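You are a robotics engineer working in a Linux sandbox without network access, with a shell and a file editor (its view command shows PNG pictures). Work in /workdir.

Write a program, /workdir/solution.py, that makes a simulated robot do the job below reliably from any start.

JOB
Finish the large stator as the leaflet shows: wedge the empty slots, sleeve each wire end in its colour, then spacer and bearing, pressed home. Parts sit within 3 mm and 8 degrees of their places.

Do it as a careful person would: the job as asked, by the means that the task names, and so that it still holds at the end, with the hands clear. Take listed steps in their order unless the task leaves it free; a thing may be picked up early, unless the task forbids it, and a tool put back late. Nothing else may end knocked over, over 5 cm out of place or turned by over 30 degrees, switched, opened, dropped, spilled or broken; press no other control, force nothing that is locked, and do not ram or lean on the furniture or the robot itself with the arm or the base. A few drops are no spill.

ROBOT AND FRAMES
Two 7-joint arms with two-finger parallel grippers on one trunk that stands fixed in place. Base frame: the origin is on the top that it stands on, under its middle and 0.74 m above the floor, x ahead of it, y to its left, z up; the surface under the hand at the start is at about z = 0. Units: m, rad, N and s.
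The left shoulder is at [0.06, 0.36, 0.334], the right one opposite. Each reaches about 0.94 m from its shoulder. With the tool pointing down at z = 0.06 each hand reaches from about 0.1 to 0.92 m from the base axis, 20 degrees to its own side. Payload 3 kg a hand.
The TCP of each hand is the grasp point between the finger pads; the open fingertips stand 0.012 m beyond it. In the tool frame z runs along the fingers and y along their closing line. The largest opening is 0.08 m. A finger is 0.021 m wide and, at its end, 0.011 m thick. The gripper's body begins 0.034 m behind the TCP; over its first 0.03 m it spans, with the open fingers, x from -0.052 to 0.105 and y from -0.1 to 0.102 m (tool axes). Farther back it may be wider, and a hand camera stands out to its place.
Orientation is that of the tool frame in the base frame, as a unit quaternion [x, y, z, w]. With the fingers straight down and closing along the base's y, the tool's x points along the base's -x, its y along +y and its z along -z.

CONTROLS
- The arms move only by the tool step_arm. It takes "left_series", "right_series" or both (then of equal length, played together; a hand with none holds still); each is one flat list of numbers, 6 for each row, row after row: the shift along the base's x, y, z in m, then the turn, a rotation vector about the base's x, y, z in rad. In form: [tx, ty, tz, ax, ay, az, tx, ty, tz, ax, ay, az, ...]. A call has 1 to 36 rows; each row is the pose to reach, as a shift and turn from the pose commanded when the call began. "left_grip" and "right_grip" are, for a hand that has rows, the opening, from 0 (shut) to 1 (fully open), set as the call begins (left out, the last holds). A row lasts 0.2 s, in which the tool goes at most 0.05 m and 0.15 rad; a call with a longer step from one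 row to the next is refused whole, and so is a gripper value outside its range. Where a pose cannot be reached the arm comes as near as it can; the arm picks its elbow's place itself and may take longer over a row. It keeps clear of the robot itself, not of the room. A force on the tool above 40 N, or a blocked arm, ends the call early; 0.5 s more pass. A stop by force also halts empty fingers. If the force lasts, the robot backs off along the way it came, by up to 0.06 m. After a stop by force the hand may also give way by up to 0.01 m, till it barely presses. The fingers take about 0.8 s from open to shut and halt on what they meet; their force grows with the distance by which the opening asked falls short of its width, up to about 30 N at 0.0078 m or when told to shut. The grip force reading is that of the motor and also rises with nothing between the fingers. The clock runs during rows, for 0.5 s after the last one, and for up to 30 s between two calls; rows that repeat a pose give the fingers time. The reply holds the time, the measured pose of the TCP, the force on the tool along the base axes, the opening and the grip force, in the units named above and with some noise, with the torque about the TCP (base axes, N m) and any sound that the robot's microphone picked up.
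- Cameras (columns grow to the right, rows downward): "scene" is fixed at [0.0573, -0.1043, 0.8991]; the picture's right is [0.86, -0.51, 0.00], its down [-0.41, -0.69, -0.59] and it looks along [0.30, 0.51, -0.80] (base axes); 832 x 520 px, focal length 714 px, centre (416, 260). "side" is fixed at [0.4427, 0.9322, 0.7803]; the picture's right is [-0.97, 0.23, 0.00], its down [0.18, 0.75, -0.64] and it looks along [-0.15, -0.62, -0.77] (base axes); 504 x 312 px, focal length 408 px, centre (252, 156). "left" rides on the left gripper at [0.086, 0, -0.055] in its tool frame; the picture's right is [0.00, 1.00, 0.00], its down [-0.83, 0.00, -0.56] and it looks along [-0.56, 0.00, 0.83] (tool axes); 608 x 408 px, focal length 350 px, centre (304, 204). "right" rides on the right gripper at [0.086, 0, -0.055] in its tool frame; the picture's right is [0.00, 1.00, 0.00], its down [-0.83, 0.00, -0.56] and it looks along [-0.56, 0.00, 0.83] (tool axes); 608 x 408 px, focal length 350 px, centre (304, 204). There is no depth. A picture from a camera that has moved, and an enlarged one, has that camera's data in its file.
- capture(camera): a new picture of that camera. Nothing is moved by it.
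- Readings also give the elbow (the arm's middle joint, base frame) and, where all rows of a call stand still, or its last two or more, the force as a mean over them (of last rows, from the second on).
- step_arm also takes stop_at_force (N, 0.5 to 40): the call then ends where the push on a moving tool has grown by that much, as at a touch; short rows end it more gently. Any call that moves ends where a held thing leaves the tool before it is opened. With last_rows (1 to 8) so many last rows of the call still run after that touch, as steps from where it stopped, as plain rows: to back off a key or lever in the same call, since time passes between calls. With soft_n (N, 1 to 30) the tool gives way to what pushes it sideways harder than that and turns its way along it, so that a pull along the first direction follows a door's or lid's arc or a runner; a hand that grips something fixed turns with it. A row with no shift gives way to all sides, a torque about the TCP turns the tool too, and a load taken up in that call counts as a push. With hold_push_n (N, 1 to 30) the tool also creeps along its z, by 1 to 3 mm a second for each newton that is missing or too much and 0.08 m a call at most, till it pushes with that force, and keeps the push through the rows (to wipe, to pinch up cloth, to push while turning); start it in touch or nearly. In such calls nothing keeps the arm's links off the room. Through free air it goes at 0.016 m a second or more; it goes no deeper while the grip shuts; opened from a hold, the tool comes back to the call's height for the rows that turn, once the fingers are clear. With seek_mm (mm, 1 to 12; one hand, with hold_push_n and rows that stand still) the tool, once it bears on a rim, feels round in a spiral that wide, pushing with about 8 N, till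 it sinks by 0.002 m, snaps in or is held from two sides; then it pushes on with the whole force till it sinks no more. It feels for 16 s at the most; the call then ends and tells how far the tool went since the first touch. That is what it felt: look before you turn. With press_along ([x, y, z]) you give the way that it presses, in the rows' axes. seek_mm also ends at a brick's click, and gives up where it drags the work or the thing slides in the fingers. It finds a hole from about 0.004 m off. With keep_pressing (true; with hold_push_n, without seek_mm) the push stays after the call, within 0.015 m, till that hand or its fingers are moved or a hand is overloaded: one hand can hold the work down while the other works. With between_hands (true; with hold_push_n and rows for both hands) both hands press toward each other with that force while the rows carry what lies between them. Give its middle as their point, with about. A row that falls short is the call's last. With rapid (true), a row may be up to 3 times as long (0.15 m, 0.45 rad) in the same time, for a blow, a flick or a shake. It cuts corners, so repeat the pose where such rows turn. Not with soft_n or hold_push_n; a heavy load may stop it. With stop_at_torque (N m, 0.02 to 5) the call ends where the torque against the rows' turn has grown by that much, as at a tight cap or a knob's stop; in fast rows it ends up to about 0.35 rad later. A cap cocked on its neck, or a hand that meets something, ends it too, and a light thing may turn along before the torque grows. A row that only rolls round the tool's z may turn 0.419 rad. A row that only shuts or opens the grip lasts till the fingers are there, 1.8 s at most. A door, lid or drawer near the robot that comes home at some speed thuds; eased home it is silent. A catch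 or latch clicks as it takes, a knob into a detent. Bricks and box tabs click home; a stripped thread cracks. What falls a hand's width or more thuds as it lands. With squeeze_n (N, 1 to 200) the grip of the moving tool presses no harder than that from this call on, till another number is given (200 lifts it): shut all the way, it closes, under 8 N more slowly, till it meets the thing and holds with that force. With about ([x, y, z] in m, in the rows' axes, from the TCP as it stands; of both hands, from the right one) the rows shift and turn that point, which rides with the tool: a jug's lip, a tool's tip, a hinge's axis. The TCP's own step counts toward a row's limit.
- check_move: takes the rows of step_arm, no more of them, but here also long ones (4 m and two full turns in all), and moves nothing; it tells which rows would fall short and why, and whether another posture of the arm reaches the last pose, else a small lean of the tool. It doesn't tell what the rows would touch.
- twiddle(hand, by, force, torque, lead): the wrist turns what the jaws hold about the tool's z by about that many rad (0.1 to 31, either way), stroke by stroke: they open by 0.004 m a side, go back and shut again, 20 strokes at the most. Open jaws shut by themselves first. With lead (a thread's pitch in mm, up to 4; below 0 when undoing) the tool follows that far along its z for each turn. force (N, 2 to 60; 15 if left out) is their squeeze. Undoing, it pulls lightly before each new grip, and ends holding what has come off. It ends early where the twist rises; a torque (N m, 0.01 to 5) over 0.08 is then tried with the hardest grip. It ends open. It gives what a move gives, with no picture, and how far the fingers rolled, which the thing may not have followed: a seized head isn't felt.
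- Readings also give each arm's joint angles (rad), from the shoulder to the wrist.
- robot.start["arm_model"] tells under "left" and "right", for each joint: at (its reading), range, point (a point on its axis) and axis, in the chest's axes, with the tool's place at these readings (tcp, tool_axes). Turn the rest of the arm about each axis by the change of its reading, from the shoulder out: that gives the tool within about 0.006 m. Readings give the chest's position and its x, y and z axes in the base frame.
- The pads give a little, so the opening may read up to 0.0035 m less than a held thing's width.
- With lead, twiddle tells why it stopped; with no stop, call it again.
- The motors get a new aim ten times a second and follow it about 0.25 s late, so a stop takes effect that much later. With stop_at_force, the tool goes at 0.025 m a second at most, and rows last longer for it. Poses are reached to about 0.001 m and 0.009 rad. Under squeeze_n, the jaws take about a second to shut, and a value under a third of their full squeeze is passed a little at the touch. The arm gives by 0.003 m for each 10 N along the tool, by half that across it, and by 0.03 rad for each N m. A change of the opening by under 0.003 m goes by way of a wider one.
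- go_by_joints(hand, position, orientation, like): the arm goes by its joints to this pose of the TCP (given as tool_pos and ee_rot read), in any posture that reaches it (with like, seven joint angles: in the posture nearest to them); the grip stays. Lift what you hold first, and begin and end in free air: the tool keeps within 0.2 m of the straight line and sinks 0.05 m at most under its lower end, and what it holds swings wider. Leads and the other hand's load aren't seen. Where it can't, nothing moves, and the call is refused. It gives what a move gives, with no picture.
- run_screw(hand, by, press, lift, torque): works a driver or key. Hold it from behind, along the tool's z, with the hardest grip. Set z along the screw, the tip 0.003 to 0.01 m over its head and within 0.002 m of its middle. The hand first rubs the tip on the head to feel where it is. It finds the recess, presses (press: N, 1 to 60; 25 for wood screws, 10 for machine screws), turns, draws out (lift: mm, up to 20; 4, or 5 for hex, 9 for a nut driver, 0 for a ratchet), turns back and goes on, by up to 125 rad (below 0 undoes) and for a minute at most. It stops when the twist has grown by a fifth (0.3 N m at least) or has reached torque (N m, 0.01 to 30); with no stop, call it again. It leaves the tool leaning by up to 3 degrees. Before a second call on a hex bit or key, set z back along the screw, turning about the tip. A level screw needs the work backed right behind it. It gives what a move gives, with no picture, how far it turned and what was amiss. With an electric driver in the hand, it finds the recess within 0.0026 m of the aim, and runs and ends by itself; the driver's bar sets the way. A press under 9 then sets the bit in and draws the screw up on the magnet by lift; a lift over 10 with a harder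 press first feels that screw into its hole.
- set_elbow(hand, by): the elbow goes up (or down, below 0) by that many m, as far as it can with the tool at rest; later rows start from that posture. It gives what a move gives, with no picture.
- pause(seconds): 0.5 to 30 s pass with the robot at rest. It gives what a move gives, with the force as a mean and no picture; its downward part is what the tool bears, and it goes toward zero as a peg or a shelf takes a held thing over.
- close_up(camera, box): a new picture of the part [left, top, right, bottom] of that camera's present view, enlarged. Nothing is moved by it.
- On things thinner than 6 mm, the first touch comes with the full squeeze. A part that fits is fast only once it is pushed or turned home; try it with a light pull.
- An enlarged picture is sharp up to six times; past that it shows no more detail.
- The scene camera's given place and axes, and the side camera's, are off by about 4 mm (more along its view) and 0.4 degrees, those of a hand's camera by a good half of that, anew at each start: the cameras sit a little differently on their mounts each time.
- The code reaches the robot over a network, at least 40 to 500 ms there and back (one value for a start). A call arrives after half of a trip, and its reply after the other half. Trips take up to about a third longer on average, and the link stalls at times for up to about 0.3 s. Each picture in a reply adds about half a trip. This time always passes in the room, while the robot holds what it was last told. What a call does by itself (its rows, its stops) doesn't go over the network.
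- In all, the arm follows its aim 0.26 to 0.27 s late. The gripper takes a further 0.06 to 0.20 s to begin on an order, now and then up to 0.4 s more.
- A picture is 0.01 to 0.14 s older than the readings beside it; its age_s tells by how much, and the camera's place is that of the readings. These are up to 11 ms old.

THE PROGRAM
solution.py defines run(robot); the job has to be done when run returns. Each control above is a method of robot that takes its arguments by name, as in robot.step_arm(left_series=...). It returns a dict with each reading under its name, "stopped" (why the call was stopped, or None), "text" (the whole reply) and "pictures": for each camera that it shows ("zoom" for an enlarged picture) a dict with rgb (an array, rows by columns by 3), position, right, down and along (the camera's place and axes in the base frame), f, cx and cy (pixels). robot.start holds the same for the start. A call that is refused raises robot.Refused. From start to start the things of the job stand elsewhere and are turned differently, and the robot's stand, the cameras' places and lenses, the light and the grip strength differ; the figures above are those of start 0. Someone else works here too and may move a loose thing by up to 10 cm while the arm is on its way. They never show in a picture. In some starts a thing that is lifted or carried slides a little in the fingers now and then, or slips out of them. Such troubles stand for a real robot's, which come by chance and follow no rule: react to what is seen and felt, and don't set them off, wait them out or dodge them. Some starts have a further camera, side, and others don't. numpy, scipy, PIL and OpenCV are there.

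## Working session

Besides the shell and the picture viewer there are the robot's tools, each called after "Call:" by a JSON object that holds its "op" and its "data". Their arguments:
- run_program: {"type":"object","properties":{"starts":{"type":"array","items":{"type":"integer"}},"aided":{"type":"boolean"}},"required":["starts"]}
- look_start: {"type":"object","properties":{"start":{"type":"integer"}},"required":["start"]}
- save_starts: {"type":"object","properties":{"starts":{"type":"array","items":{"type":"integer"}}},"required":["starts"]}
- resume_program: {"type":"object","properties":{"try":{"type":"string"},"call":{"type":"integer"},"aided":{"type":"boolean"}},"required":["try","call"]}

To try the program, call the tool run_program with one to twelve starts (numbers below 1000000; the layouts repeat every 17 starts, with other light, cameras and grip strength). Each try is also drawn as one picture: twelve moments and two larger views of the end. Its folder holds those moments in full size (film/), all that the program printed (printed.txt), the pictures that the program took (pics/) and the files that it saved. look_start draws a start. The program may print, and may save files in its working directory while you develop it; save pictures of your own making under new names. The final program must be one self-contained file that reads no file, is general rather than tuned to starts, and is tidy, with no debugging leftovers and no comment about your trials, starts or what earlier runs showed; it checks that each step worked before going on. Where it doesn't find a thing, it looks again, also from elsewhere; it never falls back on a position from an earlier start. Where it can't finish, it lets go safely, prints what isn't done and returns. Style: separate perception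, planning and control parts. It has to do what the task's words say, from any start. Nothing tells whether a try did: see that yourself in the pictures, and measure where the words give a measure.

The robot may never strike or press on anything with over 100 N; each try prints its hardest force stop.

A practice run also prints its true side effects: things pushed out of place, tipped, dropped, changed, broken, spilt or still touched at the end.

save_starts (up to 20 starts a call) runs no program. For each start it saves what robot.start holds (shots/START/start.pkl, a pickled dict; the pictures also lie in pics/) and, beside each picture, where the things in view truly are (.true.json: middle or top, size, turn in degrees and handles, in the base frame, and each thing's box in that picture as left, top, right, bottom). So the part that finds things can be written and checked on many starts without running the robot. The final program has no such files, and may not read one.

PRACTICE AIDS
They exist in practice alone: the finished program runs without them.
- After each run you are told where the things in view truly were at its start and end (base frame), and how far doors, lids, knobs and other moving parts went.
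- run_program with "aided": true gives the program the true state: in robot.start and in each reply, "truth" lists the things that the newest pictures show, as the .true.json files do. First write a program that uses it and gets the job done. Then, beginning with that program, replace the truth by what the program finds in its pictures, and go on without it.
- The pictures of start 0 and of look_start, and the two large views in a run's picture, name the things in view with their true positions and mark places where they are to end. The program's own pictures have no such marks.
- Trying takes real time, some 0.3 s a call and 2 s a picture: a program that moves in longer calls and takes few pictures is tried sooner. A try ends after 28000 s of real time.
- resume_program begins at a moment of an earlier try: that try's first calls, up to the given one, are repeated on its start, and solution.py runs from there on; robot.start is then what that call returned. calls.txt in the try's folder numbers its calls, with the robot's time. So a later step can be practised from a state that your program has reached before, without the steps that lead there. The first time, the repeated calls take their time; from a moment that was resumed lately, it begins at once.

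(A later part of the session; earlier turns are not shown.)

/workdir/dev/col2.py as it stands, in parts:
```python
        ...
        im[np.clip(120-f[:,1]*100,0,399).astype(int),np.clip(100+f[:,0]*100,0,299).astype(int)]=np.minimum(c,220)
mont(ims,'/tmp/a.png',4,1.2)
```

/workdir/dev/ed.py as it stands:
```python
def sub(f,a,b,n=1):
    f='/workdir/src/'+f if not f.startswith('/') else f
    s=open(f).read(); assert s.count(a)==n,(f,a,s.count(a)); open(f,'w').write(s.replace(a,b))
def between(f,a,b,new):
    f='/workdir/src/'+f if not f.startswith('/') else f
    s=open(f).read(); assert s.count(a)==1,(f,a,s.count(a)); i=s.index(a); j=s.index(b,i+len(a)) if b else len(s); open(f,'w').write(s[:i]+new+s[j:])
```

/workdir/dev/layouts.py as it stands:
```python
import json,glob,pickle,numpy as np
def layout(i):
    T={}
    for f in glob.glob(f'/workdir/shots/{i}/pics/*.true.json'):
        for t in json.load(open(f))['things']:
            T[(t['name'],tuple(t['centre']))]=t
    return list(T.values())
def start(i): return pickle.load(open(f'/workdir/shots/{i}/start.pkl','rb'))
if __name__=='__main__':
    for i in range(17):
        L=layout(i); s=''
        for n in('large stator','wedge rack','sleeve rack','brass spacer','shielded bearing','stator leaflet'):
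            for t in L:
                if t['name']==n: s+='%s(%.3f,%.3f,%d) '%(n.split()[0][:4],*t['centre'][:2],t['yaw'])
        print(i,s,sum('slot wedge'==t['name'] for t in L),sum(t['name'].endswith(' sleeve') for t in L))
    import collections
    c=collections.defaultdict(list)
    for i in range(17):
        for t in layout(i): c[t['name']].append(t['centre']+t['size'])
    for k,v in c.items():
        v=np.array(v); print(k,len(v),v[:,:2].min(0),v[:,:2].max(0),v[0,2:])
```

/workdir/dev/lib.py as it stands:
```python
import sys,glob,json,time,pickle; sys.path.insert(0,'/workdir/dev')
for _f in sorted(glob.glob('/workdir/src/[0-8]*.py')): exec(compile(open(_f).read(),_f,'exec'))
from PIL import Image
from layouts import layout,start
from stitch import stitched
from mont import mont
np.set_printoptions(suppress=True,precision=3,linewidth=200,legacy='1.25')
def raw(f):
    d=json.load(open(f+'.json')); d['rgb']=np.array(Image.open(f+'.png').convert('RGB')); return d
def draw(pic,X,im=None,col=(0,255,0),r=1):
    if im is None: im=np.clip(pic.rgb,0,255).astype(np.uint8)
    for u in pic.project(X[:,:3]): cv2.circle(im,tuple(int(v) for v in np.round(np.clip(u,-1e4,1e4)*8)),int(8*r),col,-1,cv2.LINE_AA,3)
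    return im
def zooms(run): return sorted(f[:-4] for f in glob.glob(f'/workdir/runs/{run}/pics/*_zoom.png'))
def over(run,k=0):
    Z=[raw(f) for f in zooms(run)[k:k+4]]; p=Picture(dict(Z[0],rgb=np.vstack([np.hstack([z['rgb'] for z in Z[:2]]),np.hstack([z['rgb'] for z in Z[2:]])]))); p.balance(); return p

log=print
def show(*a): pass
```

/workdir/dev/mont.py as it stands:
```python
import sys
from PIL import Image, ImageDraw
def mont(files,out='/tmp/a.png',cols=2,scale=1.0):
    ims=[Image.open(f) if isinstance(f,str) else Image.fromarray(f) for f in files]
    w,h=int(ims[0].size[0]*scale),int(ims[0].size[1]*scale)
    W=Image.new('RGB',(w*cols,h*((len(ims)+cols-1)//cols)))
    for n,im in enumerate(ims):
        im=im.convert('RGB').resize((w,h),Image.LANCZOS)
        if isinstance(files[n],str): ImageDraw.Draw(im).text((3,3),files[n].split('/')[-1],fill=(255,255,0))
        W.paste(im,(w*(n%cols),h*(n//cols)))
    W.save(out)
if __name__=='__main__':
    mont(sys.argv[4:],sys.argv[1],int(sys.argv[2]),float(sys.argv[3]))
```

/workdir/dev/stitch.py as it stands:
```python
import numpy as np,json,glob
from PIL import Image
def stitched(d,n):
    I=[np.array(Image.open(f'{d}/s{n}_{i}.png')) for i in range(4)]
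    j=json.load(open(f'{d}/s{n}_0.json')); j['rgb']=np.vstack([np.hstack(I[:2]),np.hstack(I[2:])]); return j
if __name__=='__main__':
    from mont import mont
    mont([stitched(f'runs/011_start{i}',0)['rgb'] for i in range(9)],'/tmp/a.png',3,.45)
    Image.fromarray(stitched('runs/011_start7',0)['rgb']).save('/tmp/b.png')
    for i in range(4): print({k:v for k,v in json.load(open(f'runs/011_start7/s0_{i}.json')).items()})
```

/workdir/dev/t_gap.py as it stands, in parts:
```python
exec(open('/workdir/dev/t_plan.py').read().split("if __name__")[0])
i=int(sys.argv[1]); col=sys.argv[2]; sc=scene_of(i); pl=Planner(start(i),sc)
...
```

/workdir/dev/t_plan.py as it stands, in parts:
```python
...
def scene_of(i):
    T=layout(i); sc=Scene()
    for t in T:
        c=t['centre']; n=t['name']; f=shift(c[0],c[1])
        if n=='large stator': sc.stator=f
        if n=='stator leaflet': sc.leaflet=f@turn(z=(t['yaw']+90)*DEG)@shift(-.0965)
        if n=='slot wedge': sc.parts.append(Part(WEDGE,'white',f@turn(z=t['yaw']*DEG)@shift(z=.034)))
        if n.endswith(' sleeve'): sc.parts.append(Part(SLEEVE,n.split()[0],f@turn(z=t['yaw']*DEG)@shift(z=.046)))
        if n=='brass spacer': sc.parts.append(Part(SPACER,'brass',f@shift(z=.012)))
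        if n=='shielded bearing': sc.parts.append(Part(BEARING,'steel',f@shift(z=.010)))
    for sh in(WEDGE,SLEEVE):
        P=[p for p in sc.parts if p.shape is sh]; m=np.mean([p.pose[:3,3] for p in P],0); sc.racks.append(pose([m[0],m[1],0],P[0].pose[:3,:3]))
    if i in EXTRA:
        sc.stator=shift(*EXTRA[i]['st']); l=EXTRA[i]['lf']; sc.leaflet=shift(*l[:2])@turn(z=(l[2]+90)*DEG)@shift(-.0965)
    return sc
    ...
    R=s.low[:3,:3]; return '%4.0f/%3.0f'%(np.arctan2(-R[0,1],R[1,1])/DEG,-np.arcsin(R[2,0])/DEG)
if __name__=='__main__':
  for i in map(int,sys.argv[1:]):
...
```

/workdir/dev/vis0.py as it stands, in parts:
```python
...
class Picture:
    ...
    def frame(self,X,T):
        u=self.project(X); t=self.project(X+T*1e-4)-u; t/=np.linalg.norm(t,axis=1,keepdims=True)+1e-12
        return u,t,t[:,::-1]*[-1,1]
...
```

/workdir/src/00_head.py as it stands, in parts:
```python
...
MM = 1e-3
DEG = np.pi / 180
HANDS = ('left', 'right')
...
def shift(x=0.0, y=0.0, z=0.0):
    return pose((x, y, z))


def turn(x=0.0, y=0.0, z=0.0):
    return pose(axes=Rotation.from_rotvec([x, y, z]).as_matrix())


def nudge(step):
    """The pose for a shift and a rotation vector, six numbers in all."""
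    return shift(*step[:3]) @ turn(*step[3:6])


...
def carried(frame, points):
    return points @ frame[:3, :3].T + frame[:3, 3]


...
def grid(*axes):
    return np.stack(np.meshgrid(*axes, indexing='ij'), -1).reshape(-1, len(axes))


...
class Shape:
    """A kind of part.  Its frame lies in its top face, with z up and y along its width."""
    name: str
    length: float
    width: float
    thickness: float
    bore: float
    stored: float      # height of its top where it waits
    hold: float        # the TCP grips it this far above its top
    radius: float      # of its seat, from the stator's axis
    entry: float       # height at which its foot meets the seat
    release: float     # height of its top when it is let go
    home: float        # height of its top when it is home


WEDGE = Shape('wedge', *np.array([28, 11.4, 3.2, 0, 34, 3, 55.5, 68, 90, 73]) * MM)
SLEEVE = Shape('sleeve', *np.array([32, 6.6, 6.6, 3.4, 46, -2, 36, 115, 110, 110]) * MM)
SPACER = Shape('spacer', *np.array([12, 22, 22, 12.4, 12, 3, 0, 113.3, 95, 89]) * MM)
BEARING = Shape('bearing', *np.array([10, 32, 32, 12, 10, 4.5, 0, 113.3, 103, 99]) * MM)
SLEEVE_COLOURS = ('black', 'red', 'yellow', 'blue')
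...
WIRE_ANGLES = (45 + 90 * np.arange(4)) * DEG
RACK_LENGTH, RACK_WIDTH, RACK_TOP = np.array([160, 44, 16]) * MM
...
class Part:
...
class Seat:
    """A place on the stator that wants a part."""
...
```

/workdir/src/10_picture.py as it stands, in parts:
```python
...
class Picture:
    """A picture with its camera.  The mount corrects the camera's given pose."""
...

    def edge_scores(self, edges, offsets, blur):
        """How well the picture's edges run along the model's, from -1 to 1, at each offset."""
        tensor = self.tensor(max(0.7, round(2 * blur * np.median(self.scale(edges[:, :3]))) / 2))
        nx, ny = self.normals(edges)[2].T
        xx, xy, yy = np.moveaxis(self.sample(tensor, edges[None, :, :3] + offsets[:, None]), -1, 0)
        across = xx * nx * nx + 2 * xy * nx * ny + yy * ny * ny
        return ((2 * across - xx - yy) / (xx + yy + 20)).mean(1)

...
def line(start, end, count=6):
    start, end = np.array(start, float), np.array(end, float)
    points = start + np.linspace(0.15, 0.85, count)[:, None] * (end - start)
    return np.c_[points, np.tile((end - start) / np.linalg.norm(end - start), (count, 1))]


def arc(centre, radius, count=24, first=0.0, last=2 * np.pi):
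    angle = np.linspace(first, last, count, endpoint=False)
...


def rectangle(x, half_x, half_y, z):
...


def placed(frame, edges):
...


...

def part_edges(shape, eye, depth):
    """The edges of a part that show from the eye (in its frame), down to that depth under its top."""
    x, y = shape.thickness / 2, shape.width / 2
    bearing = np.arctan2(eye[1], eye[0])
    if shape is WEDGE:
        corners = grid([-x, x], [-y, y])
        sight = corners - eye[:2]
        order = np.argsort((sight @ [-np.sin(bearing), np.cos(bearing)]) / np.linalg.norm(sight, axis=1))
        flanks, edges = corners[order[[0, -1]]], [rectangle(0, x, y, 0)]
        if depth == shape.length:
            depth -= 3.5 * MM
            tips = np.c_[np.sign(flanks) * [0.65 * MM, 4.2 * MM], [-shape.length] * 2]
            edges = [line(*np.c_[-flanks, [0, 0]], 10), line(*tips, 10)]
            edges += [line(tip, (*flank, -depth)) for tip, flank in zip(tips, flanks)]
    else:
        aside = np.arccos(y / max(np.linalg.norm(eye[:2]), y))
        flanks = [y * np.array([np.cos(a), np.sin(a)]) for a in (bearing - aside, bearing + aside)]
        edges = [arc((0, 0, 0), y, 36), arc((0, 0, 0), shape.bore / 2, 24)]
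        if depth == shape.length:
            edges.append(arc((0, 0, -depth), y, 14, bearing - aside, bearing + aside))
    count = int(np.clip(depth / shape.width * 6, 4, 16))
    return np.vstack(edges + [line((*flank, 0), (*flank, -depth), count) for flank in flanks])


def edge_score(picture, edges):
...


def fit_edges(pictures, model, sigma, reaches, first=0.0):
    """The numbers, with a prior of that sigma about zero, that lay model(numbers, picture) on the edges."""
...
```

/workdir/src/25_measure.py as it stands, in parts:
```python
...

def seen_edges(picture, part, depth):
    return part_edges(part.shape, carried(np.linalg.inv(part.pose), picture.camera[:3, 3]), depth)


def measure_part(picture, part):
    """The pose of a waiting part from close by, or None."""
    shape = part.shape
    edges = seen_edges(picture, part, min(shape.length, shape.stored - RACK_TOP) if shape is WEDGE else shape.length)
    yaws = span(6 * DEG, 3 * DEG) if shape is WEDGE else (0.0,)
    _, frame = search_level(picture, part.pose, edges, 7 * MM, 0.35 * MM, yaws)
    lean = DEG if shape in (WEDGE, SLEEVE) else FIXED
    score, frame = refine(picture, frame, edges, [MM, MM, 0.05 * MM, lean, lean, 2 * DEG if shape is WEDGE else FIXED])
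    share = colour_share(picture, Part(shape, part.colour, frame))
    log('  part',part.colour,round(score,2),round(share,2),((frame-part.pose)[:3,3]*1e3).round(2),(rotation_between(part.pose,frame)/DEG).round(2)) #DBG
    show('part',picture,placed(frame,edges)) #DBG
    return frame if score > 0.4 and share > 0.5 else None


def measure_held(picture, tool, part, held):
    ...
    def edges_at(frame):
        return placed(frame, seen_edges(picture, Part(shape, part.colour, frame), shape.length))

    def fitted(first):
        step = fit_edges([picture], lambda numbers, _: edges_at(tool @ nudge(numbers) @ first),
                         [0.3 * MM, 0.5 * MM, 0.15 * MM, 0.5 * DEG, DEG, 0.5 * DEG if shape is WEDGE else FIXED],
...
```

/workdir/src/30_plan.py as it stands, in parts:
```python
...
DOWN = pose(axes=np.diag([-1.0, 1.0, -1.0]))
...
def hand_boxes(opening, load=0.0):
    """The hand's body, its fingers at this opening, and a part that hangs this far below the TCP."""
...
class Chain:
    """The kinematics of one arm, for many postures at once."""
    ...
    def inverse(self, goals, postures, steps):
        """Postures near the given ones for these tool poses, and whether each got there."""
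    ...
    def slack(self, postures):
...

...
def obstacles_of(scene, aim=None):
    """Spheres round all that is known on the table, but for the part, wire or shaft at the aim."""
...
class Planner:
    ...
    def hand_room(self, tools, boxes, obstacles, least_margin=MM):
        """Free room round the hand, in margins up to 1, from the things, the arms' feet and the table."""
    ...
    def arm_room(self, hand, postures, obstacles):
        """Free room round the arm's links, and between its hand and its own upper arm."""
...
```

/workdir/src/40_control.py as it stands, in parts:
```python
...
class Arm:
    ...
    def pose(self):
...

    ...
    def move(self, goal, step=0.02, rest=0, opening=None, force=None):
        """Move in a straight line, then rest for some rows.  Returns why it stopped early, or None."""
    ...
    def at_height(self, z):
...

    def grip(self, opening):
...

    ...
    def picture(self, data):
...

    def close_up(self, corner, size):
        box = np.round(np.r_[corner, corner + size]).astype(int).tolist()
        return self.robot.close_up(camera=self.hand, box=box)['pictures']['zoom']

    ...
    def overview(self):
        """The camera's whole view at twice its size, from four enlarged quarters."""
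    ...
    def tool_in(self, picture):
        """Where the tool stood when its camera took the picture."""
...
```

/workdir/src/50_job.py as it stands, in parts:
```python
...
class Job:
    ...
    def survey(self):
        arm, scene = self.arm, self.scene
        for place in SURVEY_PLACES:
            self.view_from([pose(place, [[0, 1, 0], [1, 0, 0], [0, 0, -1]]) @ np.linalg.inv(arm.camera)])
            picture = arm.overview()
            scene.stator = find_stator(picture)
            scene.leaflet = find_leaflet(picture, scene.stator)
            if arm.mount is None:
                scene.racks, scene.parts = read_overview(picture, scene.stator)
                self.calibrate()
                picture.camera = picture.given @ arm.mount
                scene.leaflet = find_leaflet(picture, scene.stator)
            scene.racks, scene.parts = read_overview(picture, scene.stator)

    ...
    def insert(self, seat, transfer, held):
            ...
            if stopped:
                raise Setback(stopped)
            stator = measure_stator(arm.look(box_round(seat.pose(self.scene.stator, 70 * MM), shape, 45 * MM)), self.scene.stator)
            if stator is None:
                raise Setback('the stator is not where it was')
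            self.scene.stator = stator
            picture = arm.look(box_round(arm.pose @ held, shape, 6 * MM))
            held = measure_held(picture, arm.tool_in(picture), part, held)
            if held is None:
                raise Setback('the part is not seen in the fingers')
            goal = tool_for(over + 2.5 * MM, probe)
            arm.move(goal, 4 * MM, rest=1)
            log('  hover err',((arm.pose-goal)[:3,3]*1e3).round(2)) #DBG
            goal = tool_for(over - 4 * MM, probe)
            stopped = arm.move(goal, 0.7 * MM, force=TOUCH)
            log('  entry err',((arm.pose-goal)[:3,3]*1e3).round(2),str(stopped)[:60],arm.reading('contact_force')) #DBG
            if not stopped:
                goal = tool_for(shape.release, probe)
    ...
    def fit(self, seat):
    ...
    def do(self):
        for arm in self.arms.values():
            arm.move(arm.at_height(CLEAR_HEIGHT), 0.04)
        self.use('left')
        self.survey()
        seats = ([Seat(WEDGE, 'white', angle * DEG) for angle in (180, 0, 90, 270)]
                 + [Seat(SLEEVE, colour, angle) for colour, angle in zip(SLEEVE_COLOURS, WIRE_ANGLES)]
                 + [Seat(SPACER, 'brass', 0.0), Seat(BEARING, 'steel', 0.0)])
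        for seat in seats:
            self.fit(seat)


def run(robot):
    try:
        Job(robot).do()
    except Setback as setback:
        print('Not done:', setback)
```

```bash
cd /workdir; cat > dev/t_gap2.py <<'E'
exec(open('/workdir/dev/t_plan.py').read().split("if __name__")[0])
i=int(sys.argv[1]); col=sys.argv[2]; sc=scene_of(i); pl=Planner(start(i),sc)
part=[p for p in sc.parts if p.colour==col][0]; sh=part.shape
order=[WEDGE,SLEEVE,SPACER,BEARING]
sc.parts=[p for p in sc.parts if p is part or order.index(p.shape)>order.index(sh)]
sc.filled=[Seat(SLEEVE,c,a) for c,a in zip(SLEEVE_COLOURS,WIRE_ANGLES)]
ob=obstacles_of(sc,part.pose)
G=grid(np.arange(0,360,5),np.arange(-55,56,5),(-20,-10,0,10,20),(-6,0,6),(0,3))
def tool(y,t,r,x,z):
    R=turn(z=y*DEG)@turn(y=t*DEG)@turn(x=r*DEG)@DOWN
    C=carried(R,np.vstack([grid(*b.T) for b in hand_boxes(sh.width+6*MM)[7:]]))
    return part.pose@turn(z=y*DEG)@shift(x*MM,0,-sh.length+(2+z)*MM-C[:,2].min())@turn(z=-y*DEG)@R
T=np.array([tool(*g) for g in G])
hr=pl.hand_room(T,hand_boxes(sh.width+6*MM),ob)
ok=np.flatnonzero(hr>.2); print(i,col,'hand ok',len(ok),'max',hr.max())
rng=np.random.default_rng(0)
if len(ok)>1500: ok=rng.choice(ok,1500,replace=False)
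for hand in HANDS:
    ch=pl.chains[hand]; n=12; idx=np.repeat(ok,n)
    if not len(ok): break
    q=rng.uniform(ch.low,ch.high,(len(idx),7)); q[:,3]=2.6
    q,there=ch.inverse(T[idx],q,80); q=q[there]; idx=idx[there]
    if not len(q): print(hand,'no ik'); continue
    ar=pl.arm_room(hand,q,ob); sl=ch.slack(q).min(1); s=np.minimum(np.minimum(ar,hr[idx]),sl*10)-.003*abs(G[idx,2])-.01*abs(G[idx,3])-.01*G[idx,4]
    seen=set()
    for k in np.argsort(-s):
        key=(G[idx[k],0]//40,G[idx[k],1]//20,G[idx[k],2])
        if key in seen: continue
        seen.add(key); print(hand,G[idx[k]],'hand %.2f arm %.2f slack %.2f'%(hr[idx[k]],ar[k],sl[k]),q[k].round(2))
        if len(seen)>7: break
E
export OMP_NUM_THREADS=1; (python dev/t_gap2.py 7 brass > /tmp/g7.txt;python dev/t_gap2.py 15 brass > /tmp/g15.txt) & (python dev/t_gap2.py 12 brass > /tmp/g12.txt; python dev/t_gap2.py 12 steel > /tmp/g12s.txt); wait; cat /tmp/g7.txt /tmp/g15.txt /tmp/g12.txt /tmp/g12s.txt; python -c "
exec(open('/workdir/dev/lib.py').read())
c=Chain(start(0),'left'); print(c.low,c.high)"
```

```text
7 brass hand ok 14 max 0.29077444871266717
left [145 -30 -20  -6   0] hand 0.27 arm 0.27 slack 0.03 [ 2.25 -1.37 -2.01  2.95 -1.52  1.72 -1.81]
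left [110 -30  20  -6   0] hand 0.23 arm 0.38 slack 0.01 [-1.41  1.71  0.99  2.96 -1.62  1.94 -2.58]
right [145 -30 -20  -6   0] hand 0.27 arm 0.40 slack 0.61 [ 0.6   1.01  0.66  1.89 -1.98  0.03  0.42]
right [105 -30  20  -6   0] hand 0.24 arm 1.00 slack 0.29 [-2.57 -0.96 -2.36  2.09 -0.04  0.14 -0.84]
15 brass hand ok 1418 max 1.0
left [  0 -10 -20   0   0] hand 1.00 arm 1.00 slack 0.29 [ 2.57 -0.44 -2.4   2.63  2.12  0.05 -2.05]
left [  5  10 -20   0   0] hand 1.00 arm 1.00 slack 0.23 [ 2.29 -0.44 -2.32  2.81  0.21  0.19 -0.14]
left [350 -10 -20   0   0] hand 1.00 arm 1.00 slack 0.22 [ 1.49 -1.18 -2.12  2.74 -1.8   0.63  0.78]
left [355  10 -20   0   0] hand 1.00 arm 1.00 slack 0.26 [ 2.26 -0.45 -2.33  2.78 -0.03  0.27 -0.11]
left [ 25  15 -10   0   3] hand 1.00 arm 1.00 slack 0.35 [ 1.72 -0.95 -2.07  2.69 -1.28  0.66  1.3 ]
left [ 30  20 -20   0   3] hand 1.00 arm 1.00 slack 0.34 [ 0.55  0.31 -0.4   2.7   1.3   0.63 -0.5 ]
left [240   0  20   0   3] hand 1.00 arm 1.00 slack 0.18 [ 1.46 -1.22 -2.08  2.82 -2.22  0.81 -0.78]
left [ 45   0 -20   0   3] hand 1.00 arm 1.00 slack 0.26 [ 1.47  0.57 -1.01  2.78  2.11  0.62 -0.69]
right [355   0 -20   0   0] hand 1.00 arm 1.00 slack 0.18 [ 0.93  1.55  0.93  0.44 -1.03  1.67  1.38]
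right [  0   0 -20   0   0] hand 1.00 arm 1.00 slack 0.24 [ 0.88  1.49  0.9   0.59 -1.02  1.63  1.35]
right [  5  -5 -20   0   0] hand 1.00 arm 1.00 slack 0.46 [ 1.38  1.27 -0.43  0.87  0.19  1.32  1.04]
right [ 30  10 -10   0   3] hand 1.00 arm 1.00 slack 0.50 [ 0.93  1.23  0.37  0.93 -0.42  1.3   0.74]
right [355  -5 -20   0   0] hand 1.00 arm 1.00 slack 0.40 [ 1.34  1.33 -0.42  0.74  0.23  1.42  1.2 ]
right [ 50   0 -20   0   3] hand 1.00 arm 1.00 slack 0.67 [ 1.17  1.06  0.01  1.2  -0.4   1.03  0.54]
right [230   0  20   0   3] hand 1.00 arm 1.00 slack 0.61 [ 0.92  1.12  0.4   1.17 -0.79  1.14 -2.46]
right [255   0  20   0   3] hand 1.00 arm 1.00 slack 0.57 [ 0.68  1.15  0.72  1.33 -1.21  1.09 -2.68]
12 brass hand ok 137 max 1.0
left [  5   5 -20   0   3] hand 1.00 arm 1.00 slack 0.57 [-1.2   0.53  0.66  2.47 -0.11  0.48 -0.37]
left [355   5 -20  -6   3] hand 0.93 arm 1.00 slack 0.15 [-1.96  1.58  1.29  2.34 -1.4   1.36  0.25]
left [  0  10 -10   0   3] hand 0.66 arm 1.00 slack 0.23 [-2.63 -0.63  2.34  2.39  0.9   0.75 -1.03]
left [355  10 -10   0   3] hand 0.53 arm 1.00 slack 0.66 [ 0.64  0.72 -0.92  2.37  0.99  0.84 -1.17]
left [  5  20 -20  -6   3] hand 0.58 arm 1.00 slack 0.34 [-2.52 -0.91  2.11  2.23  1.05  1.26 -1.04]
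left [  5  20 -10  -6   3] hand 0.41 arm 1.00 slack 0.34 [-2.33 -1.06  2.01  2.27  1.12  1.24 -1.03]
left [355  15   0   0   3] hand 0.27 arm 1.00 slack 0.12 [-2.11 -1.28  1.93  2.33  1.32  1.19 -1.22]
left [355  20 -20  -6   3] hand 0.34 arm 0.78 slack 0.76 [ 0.05  0.53 -0.45  2.28  0.48  0.92 -0.82]
right no ik
12 steel hand ok 1502 max 1.0
left [225   0   0   0   0] hand 1.00 arm 1.00 slack 0.20 [-0.88  0.33  0.06  2.84 -2.51  0.03 -0.67]
left [225   0  10   0   0] hand 1.00 arm 1.00 slack 0.15 [-0.89  0.28  0.44  2.89  2.39  0.07  1.07]
left [220  10 -10   0   3] hand 1.00 arm 1.00 slack 0.14 [ 0.15  0.27 -0.61  2.9  -2.63  0.12 -0.23]
left [215  -5  20   0   0] hand 1.00 arm 1.00 slack 0.21 [-1.65  0.58  0.83  2.72  2.66 -0.22  0.24]
left [240 -10  20   0   0] hand 1.00 arm 1.00 slack 0.26 [-1.7   0.54  0.43  2.78 -2.54 -0.15 -0.82]
left [195  10  20   0   0] hand 1.00 arm 1.00 slack 0.16 [ 1.25 -0.55 -2.68  2.87 -2.23 -0.06 -2.14]
left [195   5  10   0   3] hand 1.00 arm 1.00 slack 0.19 [-1.55  0.41  0.46  2.84 -2.55 -0.   -1.45]
left [350  10 -10   0   0] hand 0.96 arm 1.00 slack 0.21 [-0.14  0.52 -0.6   2.69 -2.35 -0.37  1.49]
right [350  25  20   6   3] hand 0.20 arm 0.02 slack 0.44 [1.25 1.28 0.12 0.9  0.53 0.72 1.15]
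right [230  20 -20   0   0] hand 0.29 arm -0.30 slack 0.37 [ 0.93  1.36  0.68  1.07 -0.81  0.48 -2.43]
right [215  15 -20   6   3] hand 0.32 arm -0.25 slack 0.01 [-2.25 -1.39 -2.35  1.06 -1.06  0.61 -2.02]
right [195  10 -20   6   0] hand 0.44 arm -0.65 slack 0.01 [-2.19 -1.39 -2.38  1.   -1.08  0.68 -1.63]
right [225  15 -10   0   3] hand 0.41 arm -0.80 slack 0.29 [ 0.98  1.44  0.82  0.88 -1.05  0.82 -2.23]
right [230  20 -10  -6   0] hand 0.26 arm -0.85 slack 0.28 [ 0.96  1.45  0.82  0.91 -1.13  0.73 -2.27]
right [195  10 -10   6   0] hand 0.46 arm -1.40 slack 0.29 [ 1.1   1.44  0.71  0.75 -0.95  0.93 -1.73]
right [220  20   0  -6   3] hand 0.22 arm -1.88 slack 0.19 [ 1.09  1.53  0.9   0.67 -1.32  1.02 -2.06]
[-2.862 -1.4   -2.862  0.105 -2.862 -0.576 -3.648] [2.862 1.728 2.862 3.037 2.862 3.124 2.077]
```

```bash
cd /workdir; python - <<'E'
exec(open('/workdir/dev/lib.py').read())
Z=zooms('022_start0'); print(len(Z))
mount=nudge(np.array([1.93,0.46,5.23,-0.74,-0.93,-1.7])*1e-3)
T={t['name']:t for t in layout(0)}; print(T['brass spacer'],T['slot wedge'])
ims=[]
for k,name,sh,circles in ((42,'brass spacer',SPACER,[(10.2,0),(7.0,0),(11,-.8),(11,-11.2)]),(46,'shielded bearing',BEARING,[(15.2,0),(6.8,0),(16,-.8),(16,-9.2)])):
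    p=Picture(raw(Z[k]),mount); f=shift(*T[name]['centre'][:2],sh.stored)
    part=Part(sh,'brass' if sh is SPACER else 'steel',f); f=measure_part(p,part)
    # radial profile of edge strength on the top plane
    for z in (0,-.8):
        rs=np.arange(5,17.1,.2); print(name,z,' '.join('%.1f:%d'%(r,100*edge_score(p,placed(f,arc((0,0,z*MM),r*MM,60)))) for r in rs if r<sh.width/2/MM+1))
    X=np.vstack([arc((0,0,z*MM),r*MM,40) for r,z in circles])
    im=np.array(Image.open(Z[k]+'.png').convert('RGB')); ims.append(draw(p,placed(f,X),im,r=.7))
mont(ims,'/tmp/a.png',2,1.4)
E
```

```text
52
{'name': 'brass spacer', 'centre': [0.215, 0.593, 0.006], 'size': [0.022, 0.022, 0.012], 'yaw': 100.0, 'tilt': 0, 'foot_top_z': [0.0, 0.012]} {'name': 'slot wedge', 'centre': [0.373, 0.506, 0.02], 'size': [0.003, 0.011, 0.028], 'yaw': -110.0, 'tilt': 0, 'foot_top_z': [0.006, 0.034], 'box': [340, 99, 349, 116]}
  part brass 0.68 1.0 [ 0.41 -0.22 -0.  ] [-0.  0. -0.]
brass spacer 0 5.0:14 5.2:17 5.4:25 5.6:39 5.8:58 6.0:74 6.2:82 6.4:85 6.6:81 6.8:67 7.0:50 7.2:40 7.4:33 7.6:31 7.8:28 8.0:23 8.2:18 8.4:12 8.6:7 8.8:5 9.0:7 9.2:12 9.4:17 9.6:22 9.8:26 10.0:28 10.2:31 10.4:43 10.6:67 10.8:80 11.0:82 11.2:74 11.4:55 11.6:31 11.8:15
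brass spacer -0.8 5.0:21 5.2:27 5.4:34 5.6:43 5.8:48 6.0:48 6.2:47 6.4:48 6.6:52 6.8:52 7.0:47 7.2:39 7.4:32 7.6:25 7.8:19 8.0:18 8.2:23 8.4:30 8.6:34 8.8:36 9.0:35 9.2:31 9.4:20 9.6:14 9.8:19 10.0:27 10.2:35 10.4:42 10.6:47 10.8:49 11.0:43 11.2:36 11.4:35 11.6:33 11.8:29
  part steel 0.75 1.0 [-0.33  0.42 -0.  ] [ 0. -0. -0.]
shielded bearing 0 5.0:0 5.2:1 5.4:7 5.6:24 5.8:46 6.0:73 6.2:88 6.4:89 6.6:79 6.8:62 7.0:54 7.2:38 7.4:18 7.6:12 7.8:35 8.0:56 8.2:63 8.4:69 8.6:78 8.8:81 9.0:76 9.2:62 9.4:41 9.6:22 9.8:7 10.0:1 10.2:1 10.4:1 10.6:0 10.8:0 11.0:0 11.2:0 11.4:0 11.6:0 11.8:0 12.0:0 12.2:2 12.4:9 12.6:27 12.8:55 13.0:80 13.2:87 13.4:84 13.6:82 13.8:83 14.0:76 14.2:50 14.4:19 14.6:4 14.8:10 15.0:41 15.2:66 15.4:76 15.6:84 15.8:90 16.0:87 16.2:72 16.4:47 16.6:22 16.8:12
shielded bearing -0.8 5.0:1 5.2:1 5.4:3 5.6:17 5.8:42 6.0:74 6.2:90 6.4:92 6.6:85 6.8:65 7.0:45 7.2:31 7.4:29 7.6:28 7.8:26 8.0:31 8.2:52 8.4:76 8.6:84 8.8:84 9.0:81 9.2:72 9.4:47 9.6:24 9.8:12 10.0:3 10.2:0 10.4:0 10.6:0 10.8:0 11.0:0 11.2:0 11.4:0 11.6:0 11.8:0 12.0:0 12.2:1 12.4:6 12.6:20 12.8:45 13.0:72 13.2:86 13.4:89 13.6:85 13.8:71 14.0:52 14.2:42 14.4:36 14.6:34 14.8:32 15.0:29 15.2:38 15.4:64 15.6:85 15.8:92 16.0:91 16.2:80 16.4:56 16.6:36 16.8:21
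```

View /tmp/a.png

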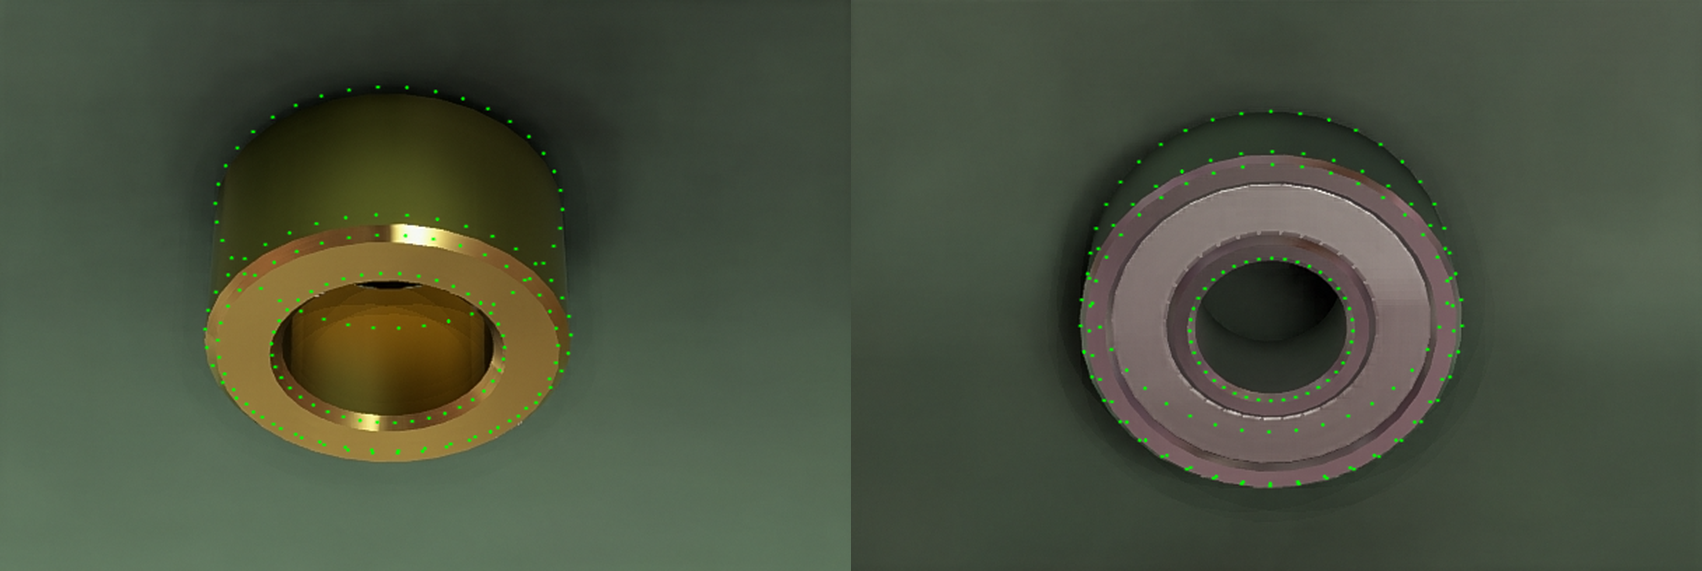

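```bash
cd /workdir; cp -r src /tmp/src_022; mkdir -p old; cp -r src old/src_022; python - <<'E'
exec(open('/workdir/dev/ed.py').read())
import inspect; print(open('/workdir/dev/ed.py').read())
E
```

```text
def sub(f,a,b,n=1):
    f='/workdir/src/'+f if not f.startswith('/') else f
    s=open(f).read(); assert s.count(a)==n,(f,a,s.count(a)); open(f,'w').write(s.replace(a,b))
def between(f,a,b,new):
    f='/workdir/src/'+f if not f.startswith('/') else f
    s=open(f).read(); assert s.count(a)==1,(f,a,s.count(a)); i=s.index(a); j=s.index(b,i+len(a)) if b else len(s); open(f,'w').write(s[:i]+new+s[j:])
```

```bash
cd /workdir; python - <<'E'
exec(open('/workdir/dev/ed.py').read())
sub('00_head.py',"    bore: float\n","    bore: float\n    bevel: float       # of its rims, or the length of a wedge's point\n")
sub('00_head.py',"[28, 11.4, 3.2, 0, 34,","[28, 11.4, 3.2, 0, 3.5, 34,")
sub('00_head.py',"[32, 6.6, 6.6, 3.4, 46,","[32, 6.6, 6.6, 3.4, 0, 46,")
sub('00_head.py',"[12, 22, 22, 12.4, 12,","[12, 22, 22, 12.4, 0.75, 12,")
sub('00_head.py',"[10, 32, 32, 12, 10,","[10, 32, 32, 12.2, 0.5, 10,")
between('10_picture.py',"def part_edges(","def edge_score",'''def wedge_edges(eye, depth):
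    """The outline of a wedge as seen from the eye (in its frame).  Where it is sunk in, its top counts too."""
    x, y = WEDGE.thickness / 2, WEDGE.width / 2
    corners = grid([-x, x], [-y, y], [0, -min(depth, WEDGE.length - WEDGE.bevel)])
    if depth == WEDGE.length:
        corners = np.vstack([corners, grid([-0.65 * MM, 0.65 * MM], [-4.2 * MM, 4.2 * MM], [-depth])])
    sight = (corners - eye) @ np.linalg.svd([corners.mean(0) - eye])[2].T
    flat = np.float32(sight[:, 1:] / sight[:, :1] * np.linalg.norm(eye))
    hull = cv2.convexHull(flat, returnPoints=False).ravel()
    sides = [(a, b) for a, b in zip(hull, np.roll(hull, 1)) if depth == WEDGE.length or corners[a, 2] != corners[b, 2]]
    edges = [line(corners[a], corners[b], int(np.clip(np.linalg.norm(flat[a] - flat[b]) / MM, 2, 12))) for a, b in sides]
    return np.vstack(edges + [rectangle(0, x, y, 0)] * (depth < WEDGE.length))


def tube_edges(shape, eye):
    """The edges of a sleeve or ring that show from the eye (in its frame)."""
    outer, inner, bevel = shape.width / 2, shape.bore / 2, shape.bevel
    off_axis, near = np.linalg.norm(eye[:2]), np.arctan2(eye[1], eye[0])
    aside = np.arccos(outer / max(off_axis, 1.01 * outer))
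    front, back = (near - aside, near + aside), (near + aside, near - aside + 2 * np.pi)
    inset = bevel * (eye[2] < off_axis)      # seen from low down, the flat faces hide the bevels
    edges = [arc((0, 0, -bevel), outer, 18, *front), arc((0, 0, bevel - inset - shape.length), outer - inset, 14, *front)]
    if eye[2] > 0:
        edges += [arc((0, 0, inset - bevel), outer - inset, 18, *back),
                  arc((0, 0, inset - bevel), inner + inset, 12, *front), arc((0, 0, -bevel), inner, 12, *back)]
    count = int(np.clip(shape.length / outer * 3, 4, 16))
    flanks = [(outer * np.cos(angle), outer * np.sin(angle)) for angle in front]
    return np.vstack(edges + [line((*flank, -bevel), (*flank, bevel - shape.length), count) for flank in flanks])


''')
between('25_measure.py',"def seen_edges","def measure_part",'''def seen_edges(picture, shape, frame, depth=WEDGE.length):
    """The edges that a part at this pose would show in the picture, in its own frame."""
    eye = carried(np.linalg.inv(frame), picture.camera[:3, 3])
    return wedge_edges(eye, depth) if shape is WEDGE else tube_edges(shape, eye)


''')
sub('25_measure.py',"seen_edges(picture, part, min(shape.length, shape.stored - RACK_TOP) if shape is WEDGE else shape.length)","seen_edges(picture, shape, part.pose, WEDGE.stored - RACK_TOP)")
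sub('25_measure.py',"""        return placed(frame, seen_edges(picture, Part(shape, part.colour, frame), shape.length))

    def fitted(first):
        step = fit_edges([picture], lambda numbers, _: edges_at(tool @ nudge(numbers) @ first),""","""        return placed(frame, seen_edges(picture, shape, frame))

    def fitted(first):
        edges = seen_edges(picture, shape, tool @ first)
        step = fit_edges([picture], lambda numbers, _: placed(tool @ nudge(numbers) @ first, edges),""")
between('50_job.py',"        for seat in seats:\n","def run(",'''        for seat in seats:
            for attempt in range(3):
                try:
                    self.fit(seat)
                    break
                except Setback as setback:
                    log('SETBACK',seat,setback,'t',self.arm.reply['time'],'tcp',self.arm.pose[:3,3],'w',self.arm.width)
                    if 'no plan' in str(setback): break
                    arm=self.arm
                    show('setback',arm.picture(arm.robot.capture(camera=arm.hand)['pictures'][arm.hand]),np.zeros((0,6)))
                    arm.grip(arm.width+8*MM); arm.load=0
                    arm.move(arm.at_height(max(.16,arm.aim[2,3])))
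                    self.survey()
                    truth(arm.robot,self.scene)


''')
sub('50_job.py',"            picture = arm.overview()\n","            picture = arm.overview()\n            show('survey',picture,np.zeros((0,6))) #DBG\n")
sub('50_job.py',"            if held is None:\n","            held is None or true_held(arm.last,arm.tool_in(picture)@held,part) #DBG\n            if held is None:\n")
sub('40_control.py',"        return self.robot.close_up(camera=self.hand, box=box)['pictures']['zoom']","        self.last=self.robot.close_up(camera=self.hand, box=box); return self.last['pictures']['zoom'] #DBG\n        return self.robot.close_up(camera=self.hand, box=box)['pictures']['zoom']")
open('/workdir/src/90_debug.py','a').write('''
def things_of(reply):
    T=reply.get('truth') or []
    return T.get('things',[]) if isinstance(T,dict) else T
def true_held(reply,frame,part):
    mid=carried(frame,np.array([0,0,-part.shape.length/2]))
    for t in things_of(reply):
        if part.shape.name in t['name'] and np.linalg.norm(mid-t['centre'])<.02 and 'rack' not in t['name']:
            log('    TRUE-est',((t['centre']-mid)*1e3).round(1),'tilt',t.get('tilt'),'est tilt',round(np.arccos(min(1,frame[2,2]))/DEG,1))
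def truth(robot,scene):
    for t in things_of(robot.capture(camera='scene')):
        if any(k in t['name'] for k in('wedge','sleeve','spacer','shielded','large stator')) and (t.get('tilt') or 'rack' in t['name']): log('    T',t['name'],t['centre'],t['yaw'],t['tilt'])
''')
E
dev/b.sh; python - <<'E'
exec(open('/workdir/dev/lib.py').read())
Z=zooms('022_start0')
mount=nudge(np.array([1.93,0.46,5.23,-0.74,-0.93,-1.7])*1e-3)
T={t['name']:t for t in layout(0)}
ims=[]
for k,name,sh in ((42,'brass spacer',SPACER),(46,'shielded bearing',BEARING)):
    p=Picture(raw(Z[k]),mount); f=shift(*T[name]['centre'][:2],sh.stored)
    part=Part(sh,'brass' if sh is SPACER else 'steel',f); f=measure_part(p,part)
    im=np.array(Image.open(Z[k]+'.png').convert('RGB')); ims.append(draw(p,placed(f,seen_edges(p,sh,f)),im,r=1))
mont(ims,'/tmp/a.png',2,1)
E
```

```text
built
  part brass 0.7 1.0 [ 0.04 -0.84  0.01] [-0.  0.  0.]
  part steel 0.82 1.0 [-0.15  0.4  -0.  ] [-0.  0. -0.]
```

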